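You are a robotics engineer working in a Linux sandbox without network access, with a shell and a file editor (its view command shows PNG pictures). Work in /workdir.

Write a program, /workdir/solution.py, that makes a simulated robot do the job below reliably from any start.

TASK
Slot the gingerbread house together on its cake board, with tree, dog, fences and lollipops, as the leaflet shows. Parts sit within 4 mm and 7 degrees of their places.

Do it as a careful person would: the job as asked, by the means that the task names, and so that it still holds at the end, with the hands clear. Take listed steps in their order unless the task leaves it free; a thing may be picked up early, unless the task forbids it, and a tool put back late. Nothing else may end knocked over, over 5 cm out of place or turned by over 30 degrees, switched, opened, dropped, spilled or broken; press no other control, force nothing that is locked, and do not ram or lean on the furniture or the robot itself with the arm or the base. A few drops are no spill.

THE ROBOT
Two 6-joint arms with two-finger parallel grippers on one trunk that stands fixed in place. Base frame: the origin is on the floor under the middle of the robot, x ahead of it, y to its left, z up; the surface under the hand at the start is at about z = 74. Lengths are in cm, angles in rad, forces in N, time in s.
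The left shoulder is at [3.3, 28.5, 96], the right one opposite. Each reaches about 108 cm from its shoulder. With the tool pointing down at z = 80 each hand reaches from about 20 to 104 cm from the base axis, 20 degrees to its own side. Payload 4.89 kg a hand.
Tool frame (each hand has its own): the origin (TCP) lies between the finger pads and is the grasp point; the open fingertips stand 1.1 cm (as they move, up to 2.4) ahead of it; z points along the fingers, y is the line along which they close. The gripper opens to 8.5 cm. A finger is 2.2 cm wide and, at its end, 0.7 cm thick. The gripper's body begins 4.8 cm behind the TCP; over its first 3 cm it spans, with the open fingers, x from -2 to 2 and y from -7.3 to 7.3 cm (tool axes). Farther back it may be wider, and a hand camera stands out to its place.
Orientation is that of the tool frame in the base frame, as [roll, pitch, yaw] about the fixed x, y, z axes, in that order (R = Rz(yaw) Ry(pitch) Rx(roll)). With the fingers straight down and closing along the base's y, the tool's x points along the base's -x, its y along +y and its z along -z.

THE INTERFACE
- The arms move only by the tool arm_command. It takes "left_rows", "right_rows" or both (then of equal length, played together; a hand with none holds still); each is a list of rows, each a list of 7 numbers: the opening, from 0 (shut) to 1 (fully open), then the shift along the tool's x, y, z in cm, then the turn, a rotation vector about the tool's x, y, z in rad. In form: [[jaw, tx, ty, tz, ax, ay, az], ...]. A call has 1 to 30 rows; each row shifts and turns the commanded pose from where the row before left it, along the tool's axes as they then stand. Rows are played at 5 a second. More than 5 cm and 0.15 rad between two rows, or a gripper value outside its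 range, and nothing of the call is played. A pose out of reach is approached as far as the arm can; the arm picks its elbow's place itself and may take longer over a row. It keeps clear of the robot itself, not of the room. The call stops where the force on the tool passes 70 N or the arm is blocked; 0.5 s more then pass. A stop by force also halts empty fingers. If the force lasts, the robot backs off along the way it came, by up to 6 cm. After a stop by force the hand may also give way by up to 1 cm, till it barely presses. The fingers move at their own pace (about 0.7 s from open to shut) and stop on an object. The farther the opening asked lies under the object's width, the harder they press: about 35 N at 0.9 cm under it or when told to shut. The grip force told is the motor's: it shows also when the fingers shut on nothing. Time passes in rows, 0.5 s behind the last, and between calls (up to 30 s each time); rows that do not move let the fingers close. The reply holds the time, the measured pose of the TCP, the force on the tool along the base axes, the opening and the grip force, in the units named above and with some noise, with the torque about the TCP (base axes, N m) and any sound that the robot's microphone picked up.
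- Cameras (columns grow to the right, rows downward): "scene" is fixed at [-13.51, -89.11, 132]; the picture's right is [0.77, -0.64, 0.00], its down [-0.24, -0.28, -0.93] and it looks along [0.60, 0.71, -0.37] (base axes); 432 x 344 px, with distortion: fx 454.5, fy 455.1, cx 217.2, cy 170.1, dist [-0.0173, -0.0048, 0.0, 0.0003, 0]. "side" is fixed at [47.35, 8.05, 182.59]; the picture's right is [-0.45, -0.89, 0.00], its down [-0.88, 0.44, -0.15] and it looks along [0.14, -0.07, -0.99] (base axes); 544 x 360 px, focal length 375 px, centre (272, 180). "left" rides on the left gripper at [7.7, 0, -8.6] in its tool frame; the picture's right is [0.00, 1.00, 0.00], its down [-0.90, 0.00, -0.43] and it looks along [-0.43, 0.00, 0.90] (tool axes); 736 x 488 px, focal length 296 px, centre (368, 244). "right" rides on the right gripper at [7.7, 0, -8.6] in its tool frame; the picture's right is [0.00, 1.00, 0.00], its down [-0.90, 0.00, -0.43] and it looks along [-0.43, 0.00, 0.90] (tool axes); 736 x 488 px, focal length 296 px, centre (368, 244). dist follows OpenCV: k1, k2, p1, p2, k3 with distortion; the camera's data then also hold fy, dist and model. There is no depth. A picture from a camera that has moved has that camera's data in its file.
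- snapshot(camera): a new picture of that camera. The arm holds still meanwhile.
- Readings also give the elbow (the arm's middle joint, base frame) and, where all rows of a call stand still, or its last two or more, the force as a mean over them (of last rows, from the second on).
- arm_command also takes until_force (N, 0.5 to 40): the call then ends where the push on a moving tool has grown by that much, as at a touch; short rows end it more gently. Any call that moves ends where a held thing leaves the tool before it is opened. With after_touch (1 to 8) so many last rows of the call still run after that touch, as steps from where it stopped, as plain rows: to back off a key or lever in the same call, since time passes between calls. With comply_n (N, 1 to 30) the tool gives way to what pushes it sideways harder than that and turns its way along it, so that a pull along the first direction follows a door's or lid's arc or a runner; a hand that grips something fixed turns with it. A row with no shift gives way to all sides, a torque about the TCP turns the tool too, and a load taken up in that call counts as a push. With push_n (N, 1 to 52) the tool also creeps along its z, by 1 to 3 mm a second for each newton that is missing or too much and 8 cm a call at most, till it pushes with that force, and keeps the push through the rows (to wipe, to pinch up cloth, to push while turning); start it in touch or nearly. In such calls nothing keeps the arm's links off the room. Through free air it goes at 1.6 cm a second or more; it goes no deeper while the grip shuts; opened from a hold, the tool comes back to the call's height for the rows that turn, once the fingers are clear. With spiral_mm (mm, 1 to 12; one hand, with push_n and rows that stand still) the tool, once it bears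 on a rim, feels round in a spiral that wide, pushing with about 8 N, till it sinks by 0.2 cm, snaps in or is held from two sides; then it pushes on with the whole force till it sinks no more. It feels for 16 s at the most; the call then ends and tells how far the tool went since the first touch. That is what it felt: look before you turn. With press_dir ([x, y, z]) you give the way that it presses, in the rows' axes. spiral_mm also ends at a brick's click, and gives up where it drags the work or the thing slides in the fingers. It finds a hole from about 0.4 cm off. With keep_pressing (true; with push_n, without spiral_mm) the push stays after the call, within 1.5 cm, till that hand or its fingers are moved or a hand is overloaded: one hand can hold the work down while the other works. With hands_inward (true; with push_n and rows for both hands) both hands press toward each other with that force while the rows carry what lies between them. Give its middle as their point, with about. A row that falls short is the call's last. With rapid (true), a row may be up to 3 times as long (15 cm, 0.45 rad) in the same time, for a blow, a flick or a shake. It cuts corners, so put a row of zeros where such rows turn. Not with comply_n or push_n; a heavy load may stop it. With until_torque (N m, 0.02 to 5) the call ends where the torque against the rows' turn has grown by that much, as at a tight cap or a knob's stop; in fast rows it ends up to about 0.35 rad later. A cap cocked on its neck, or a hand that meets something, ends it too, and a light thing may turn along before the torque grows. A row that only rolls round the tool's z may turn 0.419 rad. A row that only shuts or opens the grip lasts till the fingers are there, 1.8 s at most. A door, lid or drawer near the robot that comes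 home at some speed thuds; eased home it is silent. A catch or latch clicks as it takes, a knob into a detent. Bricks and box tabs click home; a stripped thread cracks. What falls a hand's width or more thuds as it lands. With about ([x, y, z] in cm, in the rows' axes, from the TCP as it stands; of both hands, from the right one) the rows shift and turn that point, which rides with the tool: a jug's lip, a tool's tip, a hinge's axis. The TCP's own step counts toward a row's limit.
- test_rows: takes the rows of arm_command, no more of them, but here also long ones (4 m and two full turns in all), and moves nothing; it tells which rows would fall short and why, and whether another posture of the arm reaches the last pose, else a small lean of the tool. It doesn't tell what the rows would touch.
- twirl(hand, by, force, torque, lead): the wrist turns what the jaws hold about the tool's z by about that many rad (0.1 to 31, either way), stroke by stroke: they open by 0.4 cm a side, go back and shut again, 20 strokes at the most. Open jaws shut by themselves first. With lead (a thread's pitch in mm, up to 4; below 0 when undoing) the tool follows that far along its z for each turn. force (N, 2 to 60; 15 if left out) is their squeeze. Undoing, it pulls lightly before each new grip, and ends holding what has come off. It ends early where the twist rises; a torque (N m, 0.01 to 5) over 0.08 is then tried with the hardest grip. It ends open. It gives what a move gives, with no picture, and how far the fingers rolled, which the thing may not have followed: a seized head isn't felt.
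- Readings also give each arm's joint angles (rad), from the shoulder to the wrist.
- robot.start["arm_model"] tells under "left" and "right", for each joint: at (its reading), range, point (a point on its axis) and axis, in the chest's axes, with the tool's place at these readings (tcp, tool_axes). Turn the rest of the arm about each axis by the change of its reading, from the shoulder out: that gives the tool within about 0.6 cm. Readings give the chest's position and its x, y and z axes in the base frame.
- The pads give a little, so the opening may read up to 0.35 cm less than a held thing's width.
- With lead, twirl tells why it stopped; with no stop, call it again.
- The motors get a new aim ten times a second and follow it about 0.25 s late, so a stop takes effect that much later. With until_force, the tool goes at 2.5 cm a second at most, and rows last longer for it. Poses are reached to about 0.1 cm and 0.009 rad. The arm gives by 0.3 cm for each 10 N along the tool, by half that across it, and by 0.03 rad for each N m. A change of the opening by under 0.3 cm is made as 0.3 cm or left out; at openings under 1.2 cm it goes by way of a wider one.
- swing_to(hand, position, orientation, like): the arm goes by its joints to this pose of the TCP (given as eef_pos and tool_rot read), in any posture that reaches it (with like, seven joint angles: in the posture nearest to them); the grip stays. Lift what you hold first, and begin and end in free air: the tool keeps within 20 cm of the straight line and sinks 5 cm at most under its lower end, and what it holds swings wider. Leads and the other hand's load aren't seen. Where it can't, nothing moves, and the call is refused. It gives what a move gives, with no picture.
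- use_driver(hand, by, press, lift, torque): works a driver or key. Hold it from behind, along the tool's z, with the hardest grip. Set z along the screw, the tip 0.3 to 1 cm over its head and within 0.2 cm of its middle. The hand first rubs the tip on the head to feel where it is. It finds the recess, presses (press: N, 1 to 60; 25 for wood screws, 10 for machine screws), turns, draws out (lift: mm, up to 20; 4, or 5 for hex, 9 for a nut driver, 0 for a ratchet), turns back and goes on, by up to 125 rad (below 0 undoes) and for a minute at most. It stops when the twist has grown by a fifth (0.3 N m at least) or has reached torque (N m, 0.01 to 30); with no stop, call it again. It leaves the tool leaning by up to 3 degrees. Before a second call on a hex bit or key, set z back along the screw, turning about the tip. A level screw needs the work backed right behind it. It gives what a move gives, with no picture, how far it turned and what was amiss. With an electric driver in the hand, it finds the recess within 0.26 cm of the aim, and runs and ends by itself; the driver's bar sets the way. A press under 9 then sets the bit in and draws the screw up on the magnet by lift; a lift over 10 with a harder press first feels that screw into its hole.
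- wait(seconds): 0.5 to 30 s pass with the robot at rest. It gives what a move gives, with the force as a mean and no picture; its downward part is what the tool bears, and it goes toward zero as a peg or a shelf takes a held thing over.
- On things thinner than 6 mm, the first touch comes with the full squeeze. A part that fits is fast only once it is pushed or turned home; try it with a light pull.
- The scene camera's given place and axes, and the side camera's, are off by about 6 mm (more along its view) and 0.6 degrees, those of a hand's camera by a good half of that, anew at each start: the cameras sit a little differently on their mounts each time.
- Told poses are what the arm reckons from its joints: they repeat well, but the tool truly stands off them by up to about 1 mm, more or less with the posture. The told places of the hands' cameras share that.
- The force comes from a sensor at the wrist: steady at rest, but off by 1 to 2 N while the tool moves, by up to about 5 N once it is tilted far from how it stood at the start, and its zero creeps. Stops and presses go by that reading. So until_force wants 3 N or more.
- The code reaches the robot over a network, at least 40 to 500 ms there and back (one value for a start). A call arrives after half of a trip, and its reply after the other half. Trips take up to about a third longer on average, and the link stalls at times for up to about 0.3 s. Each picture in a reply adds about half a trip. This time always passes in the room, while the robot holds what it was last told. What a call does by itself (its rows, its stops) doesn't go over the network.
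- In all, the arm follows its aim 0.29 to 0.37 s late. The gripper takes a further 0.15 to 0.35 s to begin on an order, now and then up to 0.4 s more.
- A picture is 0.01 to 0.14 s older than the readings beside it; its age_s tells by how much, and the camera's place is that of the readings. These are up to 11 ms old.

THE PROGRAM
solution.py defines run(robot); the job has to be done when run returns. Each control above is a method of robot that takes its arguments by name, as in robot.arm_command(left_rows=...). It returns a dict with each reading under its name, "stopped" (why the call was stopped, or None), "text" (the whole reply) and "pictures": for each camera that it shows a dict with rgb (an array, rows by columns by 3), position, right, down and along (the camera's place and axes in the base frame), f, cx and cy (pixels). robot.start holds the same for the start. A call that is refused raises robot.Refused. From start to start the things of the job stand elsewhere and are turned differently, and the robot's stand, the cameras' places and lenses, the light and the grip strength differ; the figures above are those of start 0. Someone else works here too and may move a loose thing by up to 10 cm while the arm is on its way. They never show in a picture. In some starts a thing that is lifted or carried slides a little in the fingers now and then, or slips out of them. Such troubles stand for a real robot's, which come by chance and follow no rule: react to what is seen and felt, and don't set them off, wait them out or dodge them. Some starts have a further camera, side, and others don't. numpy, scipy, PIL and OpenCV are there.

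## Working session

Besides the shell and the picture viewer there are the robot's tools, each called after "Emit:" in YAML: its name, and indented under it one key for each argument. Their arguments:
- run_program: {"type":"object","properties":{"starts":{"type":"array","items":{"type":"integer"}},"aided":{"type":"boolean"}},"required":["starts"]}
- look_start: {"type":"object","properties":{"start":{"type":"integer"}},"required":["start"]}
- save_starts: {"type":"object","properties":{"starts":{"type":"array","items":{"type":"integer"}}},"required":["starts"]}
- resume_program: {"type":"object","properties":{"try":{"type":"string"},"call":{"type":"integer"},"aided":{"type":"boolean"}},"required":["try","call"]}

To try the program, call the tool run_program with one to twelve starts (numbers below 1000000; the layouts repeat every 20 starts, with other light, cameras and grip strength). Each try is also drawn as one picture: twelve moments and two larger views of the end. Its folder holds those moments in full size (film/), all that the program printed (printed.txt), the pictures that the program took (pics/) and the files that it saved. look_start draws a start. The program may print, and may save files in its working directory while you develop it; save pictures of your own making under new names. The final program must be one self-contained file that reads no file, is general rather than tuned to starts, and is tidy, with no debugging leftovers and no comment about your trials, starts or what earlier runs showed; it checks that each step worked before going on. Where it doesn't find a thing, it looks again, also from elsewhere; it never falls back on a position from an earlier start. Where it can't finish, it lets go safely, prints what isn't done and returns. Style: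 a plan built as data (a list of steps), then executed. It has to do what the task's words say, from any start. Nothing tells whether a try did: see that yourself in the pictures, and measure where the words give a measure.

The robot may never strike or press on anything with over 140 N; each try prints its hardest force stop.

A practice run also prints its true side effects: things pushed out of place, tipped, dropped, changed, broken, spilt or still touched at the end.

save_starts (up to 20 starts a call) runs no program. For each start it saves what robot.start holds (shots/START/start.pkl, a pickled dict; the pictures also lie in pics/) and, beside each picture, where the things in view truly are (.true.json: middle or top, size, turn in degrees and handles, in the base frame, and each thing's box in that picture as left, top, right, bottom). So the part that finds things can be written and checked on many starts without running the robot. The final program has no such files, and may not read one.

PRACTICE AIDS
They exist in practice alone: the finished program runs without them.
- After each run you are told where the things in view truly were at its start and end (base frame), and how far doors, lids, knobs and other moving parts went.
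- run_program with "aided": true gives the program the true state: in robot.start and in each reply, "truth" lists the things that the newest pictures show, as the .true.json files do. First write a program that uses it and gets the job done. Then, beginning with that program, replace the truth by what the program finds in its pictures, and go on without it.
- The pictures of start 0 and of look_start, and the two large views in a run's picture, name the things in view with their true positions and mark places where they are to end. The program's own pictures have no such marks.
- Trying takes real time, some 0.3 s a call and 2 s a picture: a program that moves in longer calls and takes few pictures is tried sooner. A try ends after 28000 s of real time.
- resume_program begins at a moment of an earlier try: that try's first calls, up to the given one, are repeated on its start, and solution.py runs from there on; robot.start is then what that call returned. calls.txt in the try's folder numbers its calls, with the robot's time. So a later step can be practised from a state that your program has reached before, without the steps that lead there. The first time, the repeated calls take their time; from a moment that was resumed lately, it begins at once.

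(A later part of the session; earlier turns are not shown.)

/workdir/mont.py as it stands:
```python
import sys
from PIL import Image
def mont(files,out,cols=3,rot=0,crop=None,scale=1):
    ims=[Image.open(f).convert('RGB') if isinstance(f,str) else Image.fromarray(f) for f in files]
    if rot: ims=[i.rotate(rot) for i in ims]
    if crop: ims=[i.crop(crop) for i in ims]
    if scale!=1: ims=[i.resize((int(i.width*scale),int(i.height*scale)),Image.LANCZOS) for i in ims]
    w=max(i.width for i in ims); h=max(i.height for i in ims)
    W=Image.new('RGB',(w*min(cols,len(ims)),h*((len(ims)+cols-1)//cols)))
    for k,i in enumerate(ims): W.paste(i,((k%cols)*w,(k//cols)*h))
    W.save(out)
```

```bash
cd /workdir && cat src/f_scene.py; cat devrun.py summ.py
```

```text
# --------------------------------------------------------- finding things

OVERVIEWS = [((98, 16), 56, 48), ((88, 26), 44, 70), ((68, 24), 44, 82), ((52, 26), 42, 88)]
SECOND_OVERVIEWS = [((92, 38), 48, 58), ((80, 4), 46, 62), ((66, 42), 40, 75), ((56, 8), 40, 80)]
SURROUNDINGS = Solid([Prism([circle(0, 0, 12)], 0, 0.1, "table"), Prism([circle(0, 0, 22, 4)], 0, 0.1)], 4)
ARM_PLAY = doubt((0.07, 0.07, 0.07, 0.001, 0.001, 0.001))
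GOOD_SHARE = 0.55


class Scene:
    """Finds the things on the table and keeps their poses up to date."""

    def __init__(self, rig):
        self.rig = rig
        self.board, self.leaflet = Body(BOARD, None, "cake board"), Body(LEAFLET, None, "leaflet")
        self.racks, self.parts = new_kit()
        self.table = None

    def knows(self, body):
        return body in self.rig.bodies

    def note(self, body):
        self.rig.bodies += [] if self.knows(body) else [body]

    def forget(self, body):
        self.rig.bodies = [known for known in self.rig.bodies if known is not body]

    def inland(self, point):
        """How far a point is from the table's edge, seen from above."""
        return cv2.pointPolygonTest(self.table, (float(point[0]), float(point[1])), True)

    def riders(self, body):
        """The parts that stand in a rack or on the board."""
        return [part for part in self.parts if (part.packed and part.rack is body) or (body is self.board and part.step)]

    def put(self, body, place, before=None):
        """Gives a body a new pose; its riders go along."""
        before = body.pose if before is None else before
        for part in self.riders(body):
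            part.pose = place @ (part.slot if part.pose is None else inverse(before) @ part.pose)
        body.pose = place

    # taking pictures

    def overview(self, stations):
        """Pictures of the whole table from high up, the hands mirroring each other."""
        rig, views = self.rig, []
        for ((x, y), distance, dip), (hand, side) in itertools.product(stations, zip(HANDS, (1, -1))):
            with contextlib.suppress(Trouble):
                if not rig.held(hand):
                    target = np.array([x, side * y, TABLE])
                    rig.travel(hand, rig.viewpoint(hand, target, distance, 0, dip * DEG), FULL_OPENING)
                    views.append(rig.view(hand))
        return views

    def look_at(self, body, hands=HANDS, earlier=(), also=None):
        """A picture of a body from where much of it shows and the earlier ones weren't taken; None if there is none."""
        rig, place = self.rig, self.rig.where(body)
        prism = body.solid.shown[0]
        middle = carry(place, body.solid.middle)
        target = middle if also is None else (middle + also) / 2
        options = []
        for hand, farther, angle, dip, roll in itertools.product([hand for hand in hands if not rig.held(hand)],
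                                                                 (0, 6, 14), range(0, 360, 24), (30, 50, 70), (0, np.pi)):
            distance = 17 + 0.45 * body.solid.radius + farther
            tool = rig.viewpoint(hand, target, distance, angle * DEG, dip * DEG, roll)
            along = unit(target - carry(tool, rig.nominal[hand][:3, 3]))
            novelty = np.prod([min(1, 0.05 + np.linalg.norm(unit(target - view.camera[:3, 3]) - along)) for view in earlier])
            worth = novelty * np.sqrt(prism.seen_area(along @ place[:3, :3])) / distance / (1 + rig.arms[hand].strain(tool))
            if worth > 0 and tool[2, 3] > rig.floor + 3:
                options.append((worth, hand, tool))
        points, ranked = carry(place, body.solid.skin[::len(body.solid.skin) // 40 + 1]), []
        for worth, hand, tool in sorted(options, key=lambda option: -option[0]):
            if len(ranked) >= 5 and worth < sorted(option[0] for option in ranked)[-2]:
                break
            if rig.is_clear(hand, rig.arms[hand].posture(tool), gripper(FULL_OPENING, filled=True)):
                view = rig.view_from(hand, tool, FULL_OPENING)
                run, _ = view.cast(points - view.camera[:3, 3], [b for b in rig.bodies if b is not body] + view.grippers())
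                ranked.append((worth * np.mean((run > 0.97) & view.framed(view.project(points))) ** 2, hand, tool))
        for _, hand, tool in sorted(ranked, key=lambda option: -option[0])[:5]:
            path = rig.route(hand, tool, FULL_OPENING)
            if path and rig.follow(hand, path, tool, FULL_OPENING):
                return rig.view(hand)
        return None

    def looks_at(self, body, count, hands=HANDS, also=None):
        views = []
        for _ in range(count):
            views += filter(None, [self.look_at(body, hands, views, also)])
        return views

    # fitting

    def adjust(self, views, body, size, reaches=(6, 3, 2)):
        """Fits a body at rest that may be off by about this many cm, and returns the match."""
        before, angle = body.pose, min(size / body.solid.radius * 1.5, 0.3)
        sizes = (size, size, 0.05, 0.002, 0.002, angle)
        if isinstance(body, Part):
            sizes = (size, size, 0.01, angle, angle, angle) if body.packed else (size, size, size, angle, angle, angle)
        match = fit(views, {body: body.level_doubt(*sizes)}, self.rig.bodies, reaches, {view: ARM_PLAY for view in views})
        self.put(body, body.pose, before)
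        return match[body]

    def lay_flat(self, views, part, match):
        """Takes a part to lie flat on what is under it if the views bear that out as well as its fitted pose."""
        fitted = part.pose
        ups = [up for up in part.kind.lying if up @ fitted[2, :3] > 0.75]
        if part.kind is STICK_KIND:
            ups = [unit(fitted[2, :3] * (1, 0, 1))] if abs(fitted[2, 1]) < 0.15 else []
        for up, floor in itertools.product(ups, TABLE + np.array([0, RACK_TOP, BOARD_TOP])):
            tipped = fitted[:3, :3] @ up
            flat = about(part.middle, unit(np.cross(tipped, Z)) * np.arccos(min(tipped[2], 1))) @ fitted
            drop = floor - carry(flat, part.solid.outline)[:, 2].min()
            if abs(drop) < 0.5:
                part.pose = shift(drop * Z) @ flat
                weights = {part: part.level_doubt(0.3, 0.3, 0.02, 0.002, 0.002, 0.1)}
                found = fit(views, weights, self.rig.bodies, (4, 2), {view: ARM_PLAY for view in views})[part]
                if found.share > match.share - 0.07:
                    return found
                part.pose = fitted
        return match

    def choose(self, views, body, guesses, size):
        """Fits the body from each guess and keeps the best; tells whether that is good enough."""
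        results, before = [], body.pose
        for guess in guesses:
            self.put(body, guess)
            for view in views:
                view.error = np.eye(4)
            match = self.adjust(views, body, size, (10, 6, 3, 2) if size > 0.5 else (6, 3, 2))
            if isinstance(body, Part):
                match = self.lay_flat(views, body, match)
            results.append((match.found * match.share * (match.share > GOOD_SHARE), body.pose))
        worth, best = max(results, key=lambda result: result[0], default=(0, None))
        if worth > 12:
            self.put(body, best)
            self.note(body)
        elif before is not None:
            self.put(body, before)
        elif isinstance(body, Part):
            body.pose = None
        return worth > 12

    def candidates(self, views, solid, level):
        clues = [Clues(view, self.rig.bodies, {prism.tone for prism in solid.shown}) for view in views]
        return search(clues, solid, self.table, level) if views else []

    def find_part(self, views, part):
        """Looks for a part in its slot of the rack, then anywhere."""
        self.forget(part)
        if part.packed and self.knows(part.rack):
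            slots = [part.rack.pose @ part.slot @ flip for flip in (np.eye(4), HALF_TURN)[:3 - len(part.kind.alike)]]
            if self.choose(views, part, slots, 0.4):
                return True
        packed, part.packed = part.packed, False
        found = self.choose(views, part, self.candidates(views, part.solid, False), 0.6)
        part.packed = packed and not found
        return found

    def find_holder(self, views, body):
        """Searches the views for a rack or the board, with what stands in it."""
        riders = self.riders(body)
        for thing in [body] + riders:
            self.forget(thing)
        places = [part.slot if body is not self.board else part.step.seat for part in riders]
        loads = [prism.moved(place[:3, 3]) for part, place in zip(riders, places) if place[0, 0] > 0.99
                 for prism in part.solid.shown]
        guesses = self.candidates(views, Solid(body.solid.prisms + loads, 2), True)[:3]
        if body is self.board:
            guesses = [guess @ flip for guess in guesses[:2] for flip in (np.eye(4), HALF_TURN)]
        self.rig.bodies += riders
        if guesses and (body is not self.board and self.choose(views, body, guesses[:1], 1.0)
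                        or self.choose(views, body, guesses, 1.0)):
            return True
        for part in riders:
            self.forget(part)
        return False

    def tell_gables_apart(self, views):
        """The door gable has a red sweet under its peak where the window gable has none."""
        def redness(gable):
            spots = np.array([(x, side * THICK / 2, 9.6 + z) for side in (1, -1) for x in (-0.2, 0.2) for z in (-0.2, 0.2)])
            seen = []
            for view in views:
                points = carry(gable.pose, spots)
                run, _ = view.cast(points - view.camera[:3, 3], self.rig.bodies + view.grippers())
                pixels = view.project(points)
                seen += list(likeness(sample(view.shade, pixels[None]), "red")[0, (run > 0.99) & view.framed(pixels)])
            return np.mean(seen) if seen else np.nan

        door, window = ([part for part in self.parts if part.name == name][0] for name in ("door gable", "window gable"))
        if self.knows(door) and self.knows(window) and redness(window) > redness(door) + 0.2:
            door.name, window.name = window.name, door.name

    # the first survey

    def survey(self):
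        """Finds the table, the board and the leaflet, measures how the cameras sit, then finds the rest."""
        rig = self.rig
        views = [rig.view(hand, rig.robot.start["pictures"][hand]) for hand in HANDS]
        for hand in HANDS:
            rig.line(hand, shift(max(106 - rig.aim[hand][2, 3], 0) * Z) @ rig.aim[hand])
        with rig.keeping_high():
            for stations in (OVERVIEWS, SECOND_OVERVIEWS):
                views += self.overview(stations)
                if self.find_board(views):
                    break
            else:
                raise Trouble("the cake board wasn't found")
            self.find_leaflet(views)
            self.calibrate(views)
        for rack in self.racks:
            self.find_holder(views, rack)
        for part in self.parts:
            self.find_part(views, part)
        self.tell_gables_apart(views)

    def find_board(self, views):
        """Fits the board together with the cameras' places, which are only roughly known so far."""
        mounts, results = self.rig.mounts, []
        for hand in HANDS:
            mounts[hand].balance([view.rgb for view in views if view.hand == hand])
        self.table = table_outline(views)
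        for guess in self.candidates(views, BOARD, True)[:2] if self.table is not None else ():
            for flip in (np.eye(4), HALF_TURN):
                self.board.pose = guess @ flip
                match = self.fit_cameras(views, (16, 12, 8, 4, 2))
                results.append((match.share, self.board.pose, [mounts[hand].pose for hand in HANDS]))
                for hand in HANDS:
                    mounts[hand].pose = self.rig.nominal[hand]
        best = max(results, key=lambda result: result[0], default=[0])
        if best[0] > GOOD_SHARE:
            _, self.board.pose, (mounts["left"].pose, mounts["right"].pose) = best
            self.note(self.board)
        return self.knows(self.board)

    def find_leaflet(self, views):
        """Fits the sheet's edges; its stand, which is white as well, may have drawn the guesses back."""
        sheet, results = Body(SHEET, None), []
        for guess, forward in itertools.product(self.candidates(views, SHEET, True)[:3], (0, -3, -6, 3)):
            sheet.pose = guess @ shift(forward * X)
            weights = {sheet: sheet.level_doubt(3, 3, 0.05, 0.002, 0.002, 0.1)}
            results.append((fit(views, weights, [self.board], (24, 16, 8, 4, 2))[sheet].found, sheet.pose))
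        if results:
            self.leaflet.pose = max(results, key=lambda result: result[0])[1]
            self.note(self.leaflet)

    def fit_cameras(self, views, reaches, loose_views=None):
        mounts = {mount: doubt((0.4, 0.4, 0.4, 0.008, 0.008, 0.008)) for mount in self.rig.mounts.values()}
        weights = {self.board: doubt((1, 1, 0.03, 0.001, 0.001, 0.05))}
        return fit(views, weights, [], reaches, loose_views, mounts)[self.board]

    def calibrate(self, views):
        """Adds views of the board from all round and fits the cameras' places to them."""
        for hand in HANDS:
            self.rig.park(other(hand))
            views += self.looks_at(self.board, 5, [hand])
        self.fit_cameras(views, (8, 4, 2))
        for mount in self.rig.mounts.values():
            mount.margin = 0.15
        self.fit_cameras(views, (3, 2), {view: doubt((0.04, 0.04, 0.04, 0.0005, 0.0005, 0.0005)) for view in views})

    # keeping track

    def hunt(self, body):
        """Searches for a thing that isn't where it was: round that place first, then over the whole table."""
        rig, views = self.rig, []
        near = None if body.pose is None else Body(SURROUNDINGS, shift(*body.middle[:2], TABLE + 3))
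        with rig.keeping_high():
            for stations in (None, OVERVIEWS, SECOND_OVERVIEWS)[near is None:]:
                views += self.overview(stations) if stations else self.looks_at(near, 4)
                for holder in [self.board] + self.racks:
                    if holder is body or not self.knows(holder) or self.has_moved(views, holder):
                        self.find_holder(views, holder)
                if self.find_part(views, body) if isinstance(body, Part) else self.knows(body):
                    return
        raise Trouble(f"the {body.name} wasn't found")

    def has_moved(self, views, body, by=0.4):
        """Whether the views show that a body at rest isn't where it was; its noted pose stays."""
        before = body.pose
        match = self.adjust(views, body, 0.3)
        moved = np.linalg.norm(carry(before, body.solid.middle) - body.middle) > by
        self.put(body, before)
        return match.expected >= 20 and (moved or match.share < 0.4)

    def locate(self, part):
        """Measures the pose of a part at rest from close by."""
        for _ in range(3):
            if self.knows(part):
                views = self.looks_at(part, 2)
                if part.packed and self.knows(part.rack) and not self.has_moved(views, part.rack):
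                    self.adjust(views, part.rack, 0.2)
                guesses = [part.pose @ twist for twist in part.kind.twists]
                if self.choose(views, part, guesses, 0.5):
                    return
            self.hunt(part)
        raise Trouble(f"the {part.name} can't be made out")

    def shows(self, view, part):
        """Whether the part's colour shows in the view where the part is taken to be."""
        prism = part.solid.shown[0]
        points = carry(view.where(part), prism.filling)
        pixels = view.project(points)
        run, _ = view.cast(points - view.camera[:3, 3], view.grippers())
        seen = likeness(sample(view.shade, pixels[None]), prism.tone)[0, (run > 0.97) & view.framed(pixels)]
        return len(seen) == 0 or seen.mean() > 0.2

    def gauge(self, views, part):
        """Measures how a part sits in the fingers."""
        before, results = part.pose, []
        for slip in SLIPS:
            part.pose = slip @ before
            match = fit(views, {part: part.grip.play()}, self.rig.bodies, (12, 8, 4, 2))[part]
            results.append((match.found * match.share * (1 if results else 1.3), match.share, part.pose))
            if max(results, key=lambda result: result[0])[1] > (0.65 if len(results) == 1 else 0.75):
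                break
        _, share, part.pose = max(results, key=lambda result: result[0])
        if share < 0.4:
            part.pose = before
            raise Trouble(f"the {part.name} can't be made out in the fingers")
        part.grip = replace(part.grip, tool=inverse(part.pose))

    def line_up(self, views, part, holder):
        """Measures a held part and the board or rack under it together, so that they are right to each other."""
        before = holder.pose
        free = {part: part.grip.play() * (36 if part.kind.slight else 1), holder: doubt((0.2, 0.2, 0.1, 0.001, 0.001, 0.02))}
        fit(views, free, self.rig.bodies, (6, 3, 2), {view: ARM_PLAY / 4 for view in views if view.hand != part.hand})
        self.put(holder, holder.pose, before)
        part.grip = replace(part.grip, tool=inverse(part.pose))


SLIPS = [shift(x, 0, z) @ about(1.3 * Z, angle * DEG * Y) for angle in (0, 12, -12, 26, -26)
         for x, z in ((0, 0), (0, 0.9), (0, -0.9), (0.9, 0), (-0.9, 0))]


class Moved(Trouble):
    """A thing isn't where it was."""

    def __init__(self, body):
        super().__init__(f"the {body.name} isn't where it was")
        self.body = body
import pickle as _pk, time as _tm, re as _re, traceback as _tb
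np.set_printoptions(precision=2,suppress=True,linewidth=200)
_LOG=[]; _S=dict(calls=0,depth=0,rig=None,builder=None); _F=open('trace.txt','w')
def _t(*a): print(f"[{_S['calls']}]"+' '*_S['depth'],*a,file=_F,flush=True)
def _d(a,b):
    s=to_step(inverse(a)@b); return f"{s[:3].round(2)}{np.degrees(s[3:]).round(1)}".replace('  ',' ')
def _desc(s): return f"{s.hand[0]}{'' if s.place is None else '/%d'%np.degrees(np.arccos(-s.tool[2,2].clip(-1,1)))}:w{s.grip.pinch.width}:{s.cost:.1f}+{s.crowding or 0:.1f}"
class _Robot:
    def __init__(s,r): s.r=r; s.start=r.start; s.Refused=r.Refused
    def snapshot(s,**k): _S['calls']+=1; return s.r.snapshot(**k)
    def arm_command(s,**k):
        _S['calls']+=1; r=s.r.arm_command(**k); h='left' if 'left_rows' in k else 'right'
        o={a:b for a,b in k.items() if 'rows' not in a and a!='press_dir'}
        extra=[l for l in r['text'].split('\n') if l.strip() and not _re.match(r'(time|left_|right_|chest|truth)',l)]
        if r['stopped'] or any('ound' in l or 'heard' in l for l in extra):
            _t('cmd',h,o,'pos',np.array(r[h+'_eef_pos']),'F',np.array(r[h+'_contact_force']),'w',r[h+'_grip_width'],'|',(r['stopped'] or '')[:60],'|',' '.join(extra)[:260] if 'push_n' in o or not r['stopped'] or 'ound' in r['text'] else '')
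        _S['last']=r; return r
_oldview=Rig.view
def _view(self,hand,picture=None):
    v=_oldview(self,hand,picture); sc=_S['builder'].scene
    _LOG.append(dict(hand=hand,call=_S['calls'] if picture is None else 0,f=v.focal,tools=v.tools,openings=v.openings,mount=v.mount.pose.copy(),nominal=self.nominal[hand],gains=v.mount.gains,time=self.reading['time'],
        bodies=[(k,b.name,b.pose.copy(),b.hand,b in self.bodies) for k,b in enumerate([sc.board,sc.leaflet]+sc.racks+sc.parts) if b.pose is not None],truth=self.reading.get('truth')))
    v.number=len(_LOG)-1
    return v
Rig.view=_view
_oldfit=fit
def fit(views,free,*a,**k):
    first={b:b.pose for b in free}; m=_oldfit(views,free,*a,**k)
    _t('fit',[v.number for v in views] if len(views)<7 else len(views),*[f"{b.name} {m[b].found}/{m[b].expected}={m[b].share:.2f} {_d(first[b],b.pose)}" for b in free])
    return m
def _wrap(cls,name,before=None,after=None):
    old=getattr(cls,name)
    def new(s,*a,**k):
        _t(name,*(before(s,*a,**k) if before else ())); _S['depth']+=1
        try: r=old(s,*a,**k)
        except Trouble as e: _t('TROUBLE',e); raise
        finally: _S['depth']-=1
        if after: _t(' ->',*after(s,r,*a,**k))
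        return r
    setattr(cls,name,new)
def _truth(rig,body):
    key={'wall':'gingerbread wall','dog':'gingerbread dog','fence':'gingerbread fence'}.get(body.name,body.name)
    T=[t for t in rig.reading.get('truth') or [] if t['name']==key]
    if not T or body.pose is None: return ()
    m=carry(rig.where(body),body.solid.middle); t=min(T,key=lambda t:np.linalg.norm(m-t['centre']))
    return 'vs truth',(m-t['centre']).round(2),'tilt',t['tilt']
_n=lambda s,*a,**k:[x.name for x in a if isinstance(x,Body)]+[x for x in a if isinstance(x,str)]
_wrap(Builder,'carry_out',lambda s,st:(st.part,'t=%.0f cpu=%.0f'%(s.rig.reading['time'],_tm.process_time())))
_oldchain=Planner.course
def _chain(s,part,step):
    t=_tm.process_time(); r=_oldchain(s,part,step)
    import sys
    if sys._getframe(1).f_code.co_name in('pick_up','deliver'): _t('chain','' if r[0] is step else 'STOPOVER',*map(_desc,r[1] or ()),'cpu %.1f'%(_tm.process_time()-t))
    return r
Planner.course=_chain
_oldplay=Rig.play
def _play(s,hand,poses,*a,**k):
    r=_oldplay(s,hand,poses,*a,**k)
    if not r and poses and not s.reading['stopped']: _t('SHORT',hand,_d(poses[-1],s.tool(hand)),s.force(hand),len(poses),a,k,s.reading['text'][-400:].replace('\n',' '))
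    return r
Rig.play=_play
_oldpinch=Builder.pinch
def _pinch(s,hand,*a):
    c=_S['calls']; T=s.rig.tool(hand); f=s.rig.force(hand); e=_d(s.rig.aim[hand],T); r=_oldpinch(s,hand,*a)
    _t('pinch',r,'tries',(_S['calls']-c+1)//2,'err before',e,'moved',_d(T,s.rig.tool(hand)),'dF',(s.rig.force(hand)-f).round(1)); return r
Builder.pinch=_pinch
_wrap(Scene,'line_up',None,lambda s,r,v,p,h:_truth(s.rig,p)); _wrap(Builder,'put_down',_n)
_wrap(Builder,'grasp',_n,lambda s,r,h,*a:('width',s.rig.opening(h),'grip',s.rig.grip_force(h),s.rig.force(h)))
_wrap(Builder,'lay_down',_n,lambda s,r,*a:(r,)); _wrap(Builder,'set_in',_n,lambda s,r,*a:(r,))
_wrap(Builder,'hand_over',_n)
_oldlower=Builder.lower
def _lower(s,part,step,goal):
    rig=s.rig; seat=goal@part.pose; notes=[]; play=rig.play; hand=part.hand; f0=rig.force(hand)
    def spy(h,poses,*a,**k):
        r=play(h,poses,*a,**k)
        if k.get('rest'):
            st=to_step(inverse(seat)@rig.where(part)); f=(rig.force(h)-f0)@seat[:3,:3]
            notes.append(f"    {st[0]:5.2f} {st[1]:5.2f} {st[2]:5.2f} rot {np.degrees(st[3:]).round(2)} F {f.round(1)} g {rig.grip_force(h)}")
        return r
    rig.play=spy; _t('lower',part.name)
    try: return _oldlower(s,part,step,goal)
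    finally: del rig.play; print('\n'.join(notes),file=_F,flush=True)
Builder.lower=_lower
_wrap(Builder,'is_seated',_n,lambda s,r,v,p:(r,*_truth(s.rig,p)))
_wrap(Builder,'inspect'); _wrap(Builder,'recover')
_wrap(Scene,'locate',_n,lambda s,r,p:(p.middle,*_truth(s.rig,p)))
_wrap(Scene,'hunt',_n); _wrap(Scene,'find_holder',_n,lambda s,r,v,b:(r,)); _wrap(Scene,'find_part',_n,lambda s,r,v,p:(r,*_truth(s.rig,p)))
_wrap(Scene,'has_moved',_n,lambda s,r,*a:(r,))
_wrap(Scene,'gauge',_n,lambda s,r,v,p,**k:_truth(s.rig,p))
_wrap(Scene,'survey',None,lambda s,r:('leaflet',None if s.leaflet.pose is None else (s.leaflet.middle,np.degrees(to_step(s.leaflet.pose)[5])),*_truth(s.rig,s.leaflet),[_d(s.rig.nominal[h],s.rig.mounts[h].pose) for h in HANDS]))
_init=Builder.__init__
def _newinit(s,robot,plan): _S['builder']=s; _init(s,robot,plan)
Builder.__init__=_newinit
_run=run
def run(robot):
    try: _run(_Robot(robot))
    except Exception: _t(_tb.format_exc()); raise
    finally: _t('end cpu',_tm.process_time()); _pk.dump(_LOG,open('log.pkl','wb'))
import sys,re,glob
for run in sys.argv[1:]:
  for d in sorted(glob.glob(f'runs/{run}')):
    L=open(d+'/trace.txt').read().split('\n'); print(d[5:]); out=[]; cur=None
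    for i,l in enumerate(L):
        m=re.match(r'\[(\d+)\] carry_out (.*) t=',l)
        if m: cur=dict(n=m.group(2)[:6],c=int(m.group(1)),g=None,rows=0,sets=0,tr=0,grip=''); out.append(cur)
        if not cur: continue
        if 'gauge' in l and cur['g'] is None:
            for k in L[i+1:i+6]:
                m=re.search(r'fit \[.*?\] (?!cake).*?=(\S+) \[(.*?)\]\[(.*?)\]',k)
                if m:
                    t=[float(x) for x in m.group(2).split()]; r=[float(x) for x in m.group(3).split()]
                    cur['g']=f"{m.group(1)}({t[0]:.1f},{t[2]:.1f},{max(r,key=abs):.0f})"; break
        if re.match(r'    [ -]\d',l): cur['rows']+=1
        if ' set_in' in l: cur['sets']+=1
        if 'recover' in l: cur['tr']+=1
    print('  '+' | '.join(f"{c['n']} {c['g']} r{c['rows']}"+(f" S{c['sets']}" if c['sets']>1 else '')+(f" T{c['tr']}" if c['tr'] else '') for c in out))
```

```bash
cd /workdir && cat src/b_models.py | head -120; for s in 10 15 19; do echo == $s; cat runs/020_start$s/printed.txt | uniq -c | head -50; done; cat t22.py
```

```text
# ------------------------------------------------- the kit and the gripper

TABLE = 74.0
THICK = 0.7
SLOT_DEPTH = 1.4
BOARD_TOP = 2.6
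RACK_TOP = 2.0
RACK_DEPTH = 1.5
PITCH = 35 * DEG


def plate(*rings, tone="biscuit"):
    """A biscuit standing on the middle of its lower edge, its faces toward +y and -y."""
    return Solid([Prism(rings, -THICK / 2, THICK / 2, tone, UPRIGHT)], 0.3)


GABLE = plate(mirrored([(7.0, 0), (7.2, 0.3), (7.2, 8.16), (6.2, 8.86), (6.0, 8.4), (6.0, 5.0), (5.2, 5.0),
                        (5.2, 9.1), (5.05, 9.66), (4.1, 10.33), (4.58, 11.05), (4.56, 11.45), (4.02, 11.83),
                        (3.65, 11.72), (3.12, 11.02), (0, 13.2)]))
WALL = plate(mirrored([(0, 0), (3.4, 0), (3.6, 0.5), (3.6, 3.5), (4.4, 3.5), (4.4, 0.5), (4.6, 0), (5.7, 0),
                       (5.7, 7.0)]))
FORKED_HALF = plate(mirrored([(3.0, 0), (3.2, 0.3), (3.2, 2.2), (2.1, 4.0), (2.65, 4.0), (1.45, 6.4), (1.95, 6.4),
                              (1.0, 8.4), (0.6, 8.4), (0.4, 7.9), (0.4, 5.2)]), tone="fir")
POINTED_HALF = plate(mirrored([(0, 3.8), (0.4, 3.8), (0.4, 0.5), (0.6, 0), (3.2, 0), (3.2, 0.7), (2.1, 2.5),
                               (2.65, 2.5), (1.45, 4.9), (1.95, 4.9), (0.75, 7.0), (1.2, 7.0), (0, 9.4)]), tone="fir")
DOG = plate([(-2.6, 0), (2.6, 0), (2.8, 0.3), (2.8, 1.6), (2.0, 1.6), (2.1, 3.8), (3.0, 5.1), (2.6, 5.3), (1.7, 4.4),
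             (-0.8, 4.4), (-0.95, 5.6), (-1.3, 6.7), (-1.9, 6.0), (-3.4, 5.3), (-3.3, 4.6), (-2.2, 4.4), (-2.0, 1.6),
             (-2.8, 1.6), (-2.8, 0.3)], box(-1.1, 1.1, 1.6, 2.8))
FENCE = plate(mirrored([(2.6, 0), (2.8, 0.3), (2.8, 3.6), (1.93, 4.5), (0.96, 3.6), (0, 4.5)]))
ROOF = Solid([Prism([clipped(8.6, 12.8, 0.15), centred(0, 4, 1.3, 1.0), centred(0, -4, 1.3, 1.0)],
                    0, THICK, "biscuit"),
              Prism([circle(0, 0, 1.0)], THICK, 1.9), Prism([circle(0, 0, 0.7)], 1.9, 2.6)], 0.4)
STICK = Solid([Prism([circle(0, 0, 0.7)], -5.5, 5.5, "mint", UPRIGHT)])
LOLLIPOP_HEAD = 5.9


def lollipop(tone):
    """A lollipop standing on its tip, its faces toward +y and -y."""
    return Solid([Prism([circle(0, LOLLIPOP_HEAD, 1.48, 32)], -0.4, 0.4, tone, UPRIGHT),
                  Prism([circle(0, 0, 0.3)], 0.0, 4.45, "stem"),
                  Prism([circle(0, LOLLIPOP_HEAD, 1.0, 8)], -0.5, 0.5, None, UPRIGHT)], 0.25)


HOUSE_X, FRONT_Y, BACK_Y = 6.0, -1.2, 6.8
BOARD_SLOTS = [(HOUSE_X, FRONT_Y, 14.5), (HOUSE_X, BACK_Y, 14.5), (-10.5, 5.2, 6.5), (-7.5, -2.2, 5.7),
               (-11.8, -8.2, 5.7), (-5.0, -8.2, 5.7)]
BOARD_HOLES = [(1.6, -7.8), (10.4, -7.8)]
BOARD_SWEETS = [(HOUSE_X, -4.4), (HOUSE_X, -6.8), (HOUSE_X, -9.2)]
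BOARD = Solid([Prism([clipped(32, 21, 0.3)] + [centred(x, y, length, 0.75) for x, y, length in BOARD_SLOTS]
                     + [circle(x, y, 0.35, 12) for x, y in BOARD_HOLES], -SLOT_DEPTH, 0, "white", creases=True),
               Prism([clipped(32.6, 21.6, 0.3)], -BOARD_TOP, -SLOT_DEPTH)]
              + [Prism([circle(x, y, 0.9, 8)], 0, 0.2) for x, y in BOARD_SWEETS], 0.5)


def rack(rows, holes=()):
    rings = [centred(0, 0, 17, 20)] + [centred(0, y, 15.1, 0.82) for y in rows] + [circle(*h, 0.35, 12) for h in holes]
    return Solid([Prism(rings, -RACK_DEPTH, 0, "wood", creases=True),
                  Prism([centred(0, 0, 17, 20)], -RACK_TOP, -RACK_DEPTH)], 0.6)


HOUSE_ROWS, GARDEN_ROWS = (-7.5, -2.5, 2.5, 7.5), (-8.0, -4.0, 0.0, 4.0)
HOUSE_RACK = rack(HOUSE_ROWS)
GARDEN_RACK = rack(GARDEN_ROWS, [(-4, 8), (4, 8)])

LEAFLET = Solid([Prism([[(0, 0), (19.3, 0), (16.0, 26.5), (14.5, 26.5)]], -21, 21, None, UPRIGHT)], 0.7)
SHEET = Solid([Prism([box(0, 30.2, -21, 21)], -0.1, 0, "paper", turn(-61.3 * DEG * Y)[:3, :3])], 1.0)

FULL_OPENING = 8.5


def fingertip(opening):
    """How far the fingertips stand ahead of the TCP."""
    return np.sqrt(33.05 - (opening / 2 - 0.55) ** 2) - 3.33


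def link(a, b, radius):
    a, b = np.array(a), np.array(b)
    along = unit(b - a) * radius
    across = np.array([-along[1], along[0]])
    return [a - along / 2 + across, a - along, a - along / 2 - across,
            b + along / 2 - across, b + along, b + along / 2 + across]


@functools.lru_cache(None)
def _gripper(opening, margin, filled):
    y, tip = opening / 2, fingertip(opening)
    pivot, outer = np.array([y + 0.77, tip - 4.45]), np.array([y + 2.57, tip - 5.1])
    swing = np.arctan2(3.7, 4.4) - np.arctan2(pivot[0] - 1.32, pivot[1] + 7.76)
    knee = np.array([3.06, -8.36]) + 3.17 * np.array([np.cos(swing - 0.12), np.sin(swing - 0.12)])
    finger = [(box(y, y + 0.7 + margin, tip - 3.8, tip + margin), 1.1),
              ([(y + 0.6, tip - 0.6), (y + 1.1 + margin, tip - 0.6), (y + 1.5 + margin, tip - 1.3),
                (y + 1.6 + margin, tip - 3.6), (y + 3.0 + margin, tip - 4.7), (y + 0.6, tip - 5.0)], 0.75),
              (link(pivot, (1.32, -7.76), 0.65 + margin), 1.95),
              (link(outer, knee, 0.6 + margin), 1.35),
              (link(knee, (3.06, -8.36), 0.65 + margin), 0.9)]
    prisms = [Prism([np.array(ring) * (side, 1)], -half - margin, half + margin, None, SIDEWAYS)
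              for ring, half in finger for side in (1, -1)]
    prisms += [Prism([centred(0, 0, 6.0 + 2 * margin, 7.5)], -9.5, -6.5 + margin),
               Prism([circle(0, 0, 3.9, 12)], -20, -9.5)]
    if not margin:
        prisms += [Prism([box(6.3, 10.6, -2.2, 2.2)], -12.6, -7.9), Prism([box(3, 7, -1, 1)], -13.5, -10.5)]
    if filled:
        prisms += [Prism([centred(0, 0, 2.2, opening + 1)], -6.5, fingertip(0))]
    return Solid(prisms, 0.8)


def gripper(opening, margin=0.0, filled=False):
    """The gripper in its tool frame.

    With a margin it is widened and lacks its camera; filled, it takes in what the fingers sweep as they shut.
    """
    return _gripper(round(float(np.clip(opening, 0, FULL_OPENING)) * 5) / 5, margin, filled)
== 10
     12 peppermint stick: no grip takes the peppermint stick to its seat
      1 Stopping: the peppermint stick can't be set in
      1 Not done: peppermint stick, forked tree half, pointed tree half, dog, fence, fence, red lollipop, yellow lollipop
== 15
      1 wall: the wall isn't in its seat
      2 forked tree half: the right hand didn't get hold of the forked tree half
      1 red lollipop: the red lollipop isn't where it was
      1 red lollipop: the right hand didn't get hold of the red lollipop
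      1 red lollipop: the left hand didn't get hold of the red lollipop
      1 red lollipop: the red lollipop isn't where it was
      1 red lollipop: the left hand didn't get hold of the red lollipop
      1 red lollipop: the red lollipop isn't where it was
      1 red lollipop: the right hand didn't get hold of the red lollipop
      1 red lollipop: the left hand didn't get hold of the red lollipop
      1 red lollipop: the red lollipop isn't in its seat
      1 red lollipop: the red lollipop hasn't gone home
      1 red lollipop: the red lollipop can't be made out in the fingers
      1 red lollipop: the red lollipop isn't in its seat
      1 Stopping: the red lollipop can't be set in
      1 Not done: red lollipop, yellow lollipop
== 19
      1 peppermint stick: the peppermint stick isn't in its seat
      1 forked tree half: the forked tree half isn't where it was
      7 forked tree half: the forked tree half wasn't found
      1 forked tree half: the right hand didn't get there: it fell short
      1 yellow lollipop: the yellow lollipop can't be made out in the fingers
      1 the yellow lollipop has left the fingers
      8 yellow lollipop: the yellow lollipop can't be made out in the fingers
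      1 the roof panel isn't in its seat
      1 the peppermint stick isn't in its seat
      2 roof panel: the roof panel wasn't found
      1 roof panel: the roof panel can't be made out
      1 roof panel: the roof panel wasn't found
      8 roof panel: no grip takes the roof panel to its seat
      1 Stopping: the roof panel can't be set in
      1 Not done: roof panel, peppermint stick
from dv import *
import sys
def show(run,ids,out='pics/a.png',half=70,scale=3,cols=3,bodyname=None,shiftk=0):
    V,M=replay(run); ims=[]
    for k in ids:
        v=V[k]; b=[b for b in v.bodies if (b.hand if bodyname is None else bodyname in b.name)][0]
        c=v.project(carry(v.where(b),b.solid.middle)); c=np.clip(c,half,v.size-half)
        ims.append(draw(v,[b],v.bodies,scale=scale,crop=(c[0]-half,c[1]-half,c[0]+half,c[1]+half)))
    mont(ims,out,cols)
if __name__=='__main__':
    show(sys.argv[1],list(map(int,sys.argv[2:])))
```

```bash
cd /workdir && grep -n "carry_out" runs/020_start10/trace.txt; awk '/carry_out peppermint/{f=1} f{print; n++} n>25{exit}' runs/020_start10/trace.txt | cut -c1-220; grep "leaflet" runs/020_start10/trace.txt | cut -c1-250
```

```text
125:[46] carry_out door gable t=130 cpu=65
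170:[96] carry_out window gable t=277 cpu=68
215:[145] carry_out wall t=390 cpu=72
296:[233] carry_out wall t=577 cpu=79
370:[309] carry_out roof panel t=749 cpu=85
413:[356] carry_out roof panel t=867 cpu=90
459:[414] carry_out peppermint stick t=1007 cpu=95
[414] carry_out peppermint stick t=1007 cpu=95
[414]  locate peppermint stick
[419]   fit [82, 83] peppermint stick 128/153=0.84 [-0.1 -0.02 -0.17][1.1 0.3 0.6]
[419]   fit [82, 83] peppermint stick 129/155=0.83 [0.01 0.01 0. ][ 0. -0. -0.]
[419]   -> [ 97.73 -32.25  74.7 ] vs truth [-0.07  0.05 -0.  ] tilt 0
[419]  chain  cpu 9.6
[419]  recover
[419]  locate peppermint stick
[423]   fit [84, 85] peppermint stick 135/156=0.87 [ 0.01 -0.01 0.02][ 0. -1.9 0. ]
[423]   fit [84, 85] peppermint stick 122/154=0.79 [0.  0.01 0. ][ 0. 0. -0.]
[423]   -> [ 97.72 -32.25  74.72] vs truth [-0.08  0.05  0.02] tilt 0
[423]  chain  cpu 9.3
[423]  recover
[423]  locate peppermint stick
[427]   fit [86, 87] peppermint stick 126/155=0.81 [ 0.01 -0.  0.03][-0. -0.2 -0. ]
[427]   fit [86, 87] peppermint stick 122/154=0.79 [-0.  0.01 0. ][0. 0. 0.]
[427]   -> [ 97.73 -32.25  74.7 ] vs truth [-0.07  0.05  0.  ] tilt 0
[427]  chain  cpu 9.1
[427]  recover
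[427]  locate peppermint stick
[431]   fit [88, 89] peppermint stick 129/155=0.83 [ 0.01 -0.02 0.03][ 0. -0.6 0. ]
[431]   fit [88, 89] peppermint stick 131/154=0.85 [-0.  0.01 0. ][0. 0. 0.]
[431]   -> [ 97.72 -32.25  74.7 ] vs truth [-0.08  0.05  0.  ] tilt 0
[431]  chain  cpu 8.8
[431]  recover
[431]  locate peppermint stick
[46]  -> leaflet (array([111.08,  12.18,  87.33]), np.float64(8.137149619544179)) ['[ 0.09 0.28 -0.07][-0.2 0.2 0.1]', '[-0.4 -0.11 0.49][-0.2 -0.3 0.1]']
```

```bash
cd /workdir && cat dv.py mock2.py | head -90; ls runs/020_start10 runs/020_start10/film | head -40
```

```text
import pickle,time,glob,json
from lib import *
from mont import mont
from base import rpy2R
np.set_printoptions(precision=3,suppress=True,linewidth=170)
def campose(c):
    M=np.stack([c['right'],c['down'],c['along']],1); u,_,vt=np.linalg.svd(M); return pose(u@vt,c['position'])
def old_views(path,mounts=None):
    L=pickle.load(open(path,'rb')); V=[]; mounts=mounts or {}
    for l in L:
        h=l['cam']; tools={k:pose(rpy2R(l['last'][k+'_tool_rot']),l['last'][k+'_eef_pos']) for k in('left','right')}
        l['m']=inverse(tools[h])@campose(l['pic'])
        if h not in mounts: mounts[h]=Mount(l['m']); mounts[h].nom=l['m']
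        tools[h]=campose(l['pic'])@inverse(mounts[h].nom)
        v=View(h,l['pic'],tools,{k:l['last'][k+'_grip_width'] for k in tools},mounts[h]); v.tag=l['tag']; v.truth=l['truth']; v.m=l['m']; V.append(v)
    for h in mounts: mounts[h].balance([v.rgb for v in V if v.hand==h][:5])
    return V,mounts
def draw(view,bodies,others=(),scale=2,reach=2,crop=None,grip=False):
    im=cv2.resize(view.rgb.astype(np.uint8),None,fx=scale,fy=scale,interpolation=cv2.INTER_CUBIC)
    allb=list(bodies)+[o for o in others if o not in bodies]; P=[]
    for b in bodies:
        idx=visible_edges(view,b,allb)
        if not len(idx): continue
        px,n,_=edge_pixels(view,b,idx); off,sc=find_edges(view,px,n,b.solid.tones[idx],b.solid.edges[idx,12]>0,reach); P.append(px)
        for p,o,s in zip(px,off,sc):
            c=(0,255,0) if s>.2 and abs(o)<.6 else (255,255,0) if s>.2 and abs(o)<1.2 else (255,0,255)
            cv2.circle(im,tuple(int(x) for x in ((p+.5)*scale-.5)*16),int(16*max(1,scale/3)),c,-1,cv2.LINE_AA,4)
    if grip:
        for h in view.tools:
            for p in view.project(carry(view.where(Body(None,np.eye(4),hand=h)),gripper(view.openings[h]).outline)):
                if view.framed(p): cv2.circle(im,tuple(int(x) for x in (p+.5)*scale),1,(0,255,255),-1)
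    if crop=='auto' and P:
        P=np.vstack(P); a=np.maximum(P.min(0)-15,0)*scale; b=(P.max(0)+15)*scale; im=im[int(a[1]):int(b[1]),int(a[0]):int(b[0])]
    elif crop and crop!='auto': im=im[int(crop[1]*scale):int(crop[3]*scale),int(crop[0]*scale):int(crop[2]*scale)]
    return np.ascontiguousarray(im)
def side_residuals(views,body,others=(),reach=3):
    """median offset in cm of each outline side"""
    out={}
    for v in views:
        idx=visible_edges(v,body,[body]+list(others))
        if not len(idx): continue
        px,n,_=edge_pixels(v,body,idx); off,sc=find_edges(v,px,n,body.solid.tones[idx],body.solid.edges[idx,12]>0,reach)
        E=body.solid.edges[idx]; W=v.where(body)
        gain=((v.project(carry(W,E[:,:3]+.01*E[:,9:12]))-px)*n).sum(1)/.01
        for e,o,s,g in zip(E,off,sc,gain):
            if s>.3 and g>4: out.setdefault((tuple(e[9:12].round(2)),round(float(e[:3]@e[9:12]),2)),[]).append((o/g,*e[:3]))
    return out
def rect(view,T,ur,vr,s,ax=(0,1)):
    from dev import grid
    u=np.arange(ur[0],ur[1],1/s); v=np.arange(vr[1],vr[0],-1/s)
    P=T[:3,3]+u[None,:,None]*T[:3,ax[0]]+v[:,None,None]*T[:3,ax[1]]
    m=view.project(P).astype(np.float32)
    return grid(cv2.remap(np.float32(view.rgb),m[...,0],m[...,1],cv2.INTER_CUBIC).clip(0,255).astype(np.uint8),ur,vr,s)
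def cal0():
    V,M=old_views('runs/007_start0/log.pkl')
    for h in M:
        C=[v for v in V if v.tag=='cal' and v.hand==h]
        B=Body(BOARD,shift(63.7,10.2,76.6)@turn(9*DEG*Z))
        fit(C,{B:[.5,.5,.02,.003,.003,.02]},reaches=(16,16,8,4,2),mounts=[(M[h],[.5]*3+[.01]*3)])
        M[h].margin=.15
        fit(C,{B:[.5,.5,.02,.003,.003,.02]},reaches=(3,2),mounts=[(M[h],[.5]*3+[.01]*3)],loose_views={v:[.03]*3+[.0005]*3 for v in C})
    return V,M,B
def overlay(view,body,T,ur,vr,s,ax=(0,2)):
    im=rect(view,view.where(body)@T,ur,vr,s,ax)
    for p in body.solid.prisms:
        for r in p.rings:
            if abs(p.basis[ax[0],0])+abs(p.basis[ax[1],1])>1.9:
                q=np.c_[(r[:,0]-ur[0])*s,(vr[1]-r[:,1])*s]
                cv2.polylines(im,[(q*16).astype(np.int32)],True,(255,255,255),1,cv2.LINE_AA,4)
    return im
def logs(run):
    """views of a devrun log, with nominal mounts in .nominal and logged mounts applied"""
    L=pickle.load(open(glob.glob(f'/workdir/runs/{run}')[0]+'/log.pkl','rb')); V=[]; M={}
    for l in L:
        h=l['hand']
        if h not in M: M[h]=Mount(l['mount'].copy()); M[h].nom=l['mount'].copy()
        im=cv2.imdecode(l['rgb'],cv2.IMREAD_COLOR)
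        v=View(h,dict(rgb=im,f=l['f'],cx=368,cy=244),l['tools'],l['openings'],M[h]); v.log=l; v.number=len(V); V.append(v)
    for h in M: M[h].balance([v.rgb for v in V if v.hand==h][:3])
    return V,M
def u8(v): return v.rgb.astype(np.uint8)
RED,YELLOW=lollipop('red'),lollipop('yellow')
def truth_bodies(T):
    """upright parts, board, roofs and racks from truth"""
    out={}; P=lambda t,z: shift(*t['centre'][:2],z)@turn(t['yaw']*DEG*Z)
    for t in T:
        n=t['name']; k=n
        while k in out: k+="'"
        if n=='cake board': out[k]=Body(BOARD,P(t,76.6),k)
        elif 'gable' in n: out[k]=Body(GABLE,P(t,74.5),k)
runs/020_start10:
calls.txt
film
film.png
log.pkl
pics
printed.txt
solution.py
trace.txt

runs/020_start10/film:
00_0s.png
01_51s.png
02_81s.png
03_166s.png
04_216s.png
05_308s.png
06_390s.png
07_536s.png
08_671s.png
09_926s.png
10_1103s.png
11_1283s.png
```

```bash
cd /workdir && sed -n 90,200p dv.py; cat mock2.py
```

```text
        elif 'gable' in n: out[k]=Body(GABLE,P(t,74.5),k)
        elif 'wall' in n: out[k]=Body(WALL,P(t,74.5),k)
        elif 'roof' in n: out[k]=Body(ROOF,P(t,74),k)
        elif 'forked' in n: out[k]=Body(FORKED_HALF,P(t,74.5),k)
        elif 'pointed' in n: out[k]=Body(POINTED_HALF,P(t,74.5),k)
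        elif 'dog' in n: out[k]=Body(DOG,P(t,74.5)@shift(.2,0,0),k)
        elif 'fence' in n: out[k]=Body(FENCE,P(t,74.5),k)
        elif n=='leaflet': out[k]=Body(LEAFLET,P(t,74)@turn(np.pi/2*Z)@shift(-9.65,0,0),k)
    out['house rack']=Body(HOUSE_RACK,out['door gable'].pose@shift(0,-2.5,1.5),'house rack')
    out['garden rack']=Body(GARDEN_RACK,out['gingerbread dog'].pose@shift(0,0,1.5),'garden rack')
    return out
def calibrated(run):
    V,M=logs(run); T=list(V[0].log['truth'])+[t for t in V[-1].log['truth'] if t['name']=='leaflet']
    B=truth_bodies(T); b=B['cake board']; C=V[:-1]
    d=doubt([.5,.5,.05,.003,.003,.02]); mm={M[h]:doubt([.5]*3+[.01]*3) for h in M}
    fit(C,{b:d},B.values(),(16,16,8,4,2),mounts=mm)
    for h in M: M[h].margin=.15
    return V,M,B,T
def replay(run):
    """views of a new-style devrun log; v.bodies are the bodies as believed at that time"""
    from PIL import Image
    d=glob.glob(f'/workdir/runs/{run}')[0]; L=pickle.load(open(d+'/log.pkl','rb')); M={}
    racks,parts=new_kit(); solids=[BOARD,LEAFLET]+[b.solid for b in racks+parts]
    files=sorted([f for f in glob.glob(d+'/pics/*.png') if 'scene' not in f and 'side' not in f],key=lambda f:(int(f.split('/')[-1].split('_')[0]),f))
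    for l in L: M[l['hand']]=Mount(l['mount'].copy(),.15,l['gains']); M[l['hand']].nom=l['nominal']
    class Lazy:
        def __len__(s): return len(L)
        def __getitem__(s,k):
            if not isinstance(k,int): return [s[i] for i in (range(len(L))[k] if isinstance(k,slice) else k)]
            l=L[k]; h=l['hand']; assert h in files[k]
            v=View(h,dict(rgb=np.array(Image.open(files[k]).convert('RGB')),f=l['f'],cx=368,cy=244),l['tools'],l['openings'],M[h]); v.log=l; v.number=k
            v.all={i:Body(solids[i],p,n,hd) for i,n,p,hd,known in l['bodies']}; v.bodies=[v.all[i] for i,n,p,hd,known in l['bodies'] if known]
            return v
    return Lazy(),M
from mock1 import *
from mont import mont
def state(n,upto):
    robot=setup(n); b=Builder(robot,PLAN); b.scene.survey()
    for st in PLAN[:upto]:
        p=[p for p in b.scene.parts if p.name==st.part and p.step is None][0]; p.rack=None; p.pose=b.scene.board.pose@st.seat; p.step=st
    return b
def topdown(b,s=4):
    im=np.full((int(80*s),int(110*s),3),255,np.uint8); P=lambda p:np.c_[(55-p[:,1])*s,(115-p[:,0])*s].astype(int)
    for h in HANDS:
        c=P(b.rig.arms[h].base[None])[0]; cv2.circle(im,tuple(map(int,c)),int(89*s),(200,200,255),1)
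    for x in b.rig.bodies:
        c=(220,0,0) if 'red' in x.name else (200,170,0) if 'yellow' in x.name else (200,0,200) if 'pepp' in x.name else (140,80,20) if isinstance(x,Part) else (90,90,90)
        for p in P(carry(x.pose,x.solid.skin)): cv2.circle(im,tuple(map(int,p)),0,c,-1)
    return im
if __name__=='__main__':
    ims=[]
    for n in range(20):
        b=state(n,0); im=topdown(b); 
        for k,st in enumerate(PLAN):
            p=[p for p in b.scene.parts if p.name==st.part][0]
            for q in carry(b.scene.board.pose@st.seat,p.solid.skin)[::2]: cv2.circle(im,(int((55-q[1])*4),int((115-q[0])*4)),0,(0,150,0),-1)
        cv2.putText(im,str(n),(5,20),0,.7,(0,0,0),2); ims.append(im)
    mont(ims,'pics/a.png',4)
```

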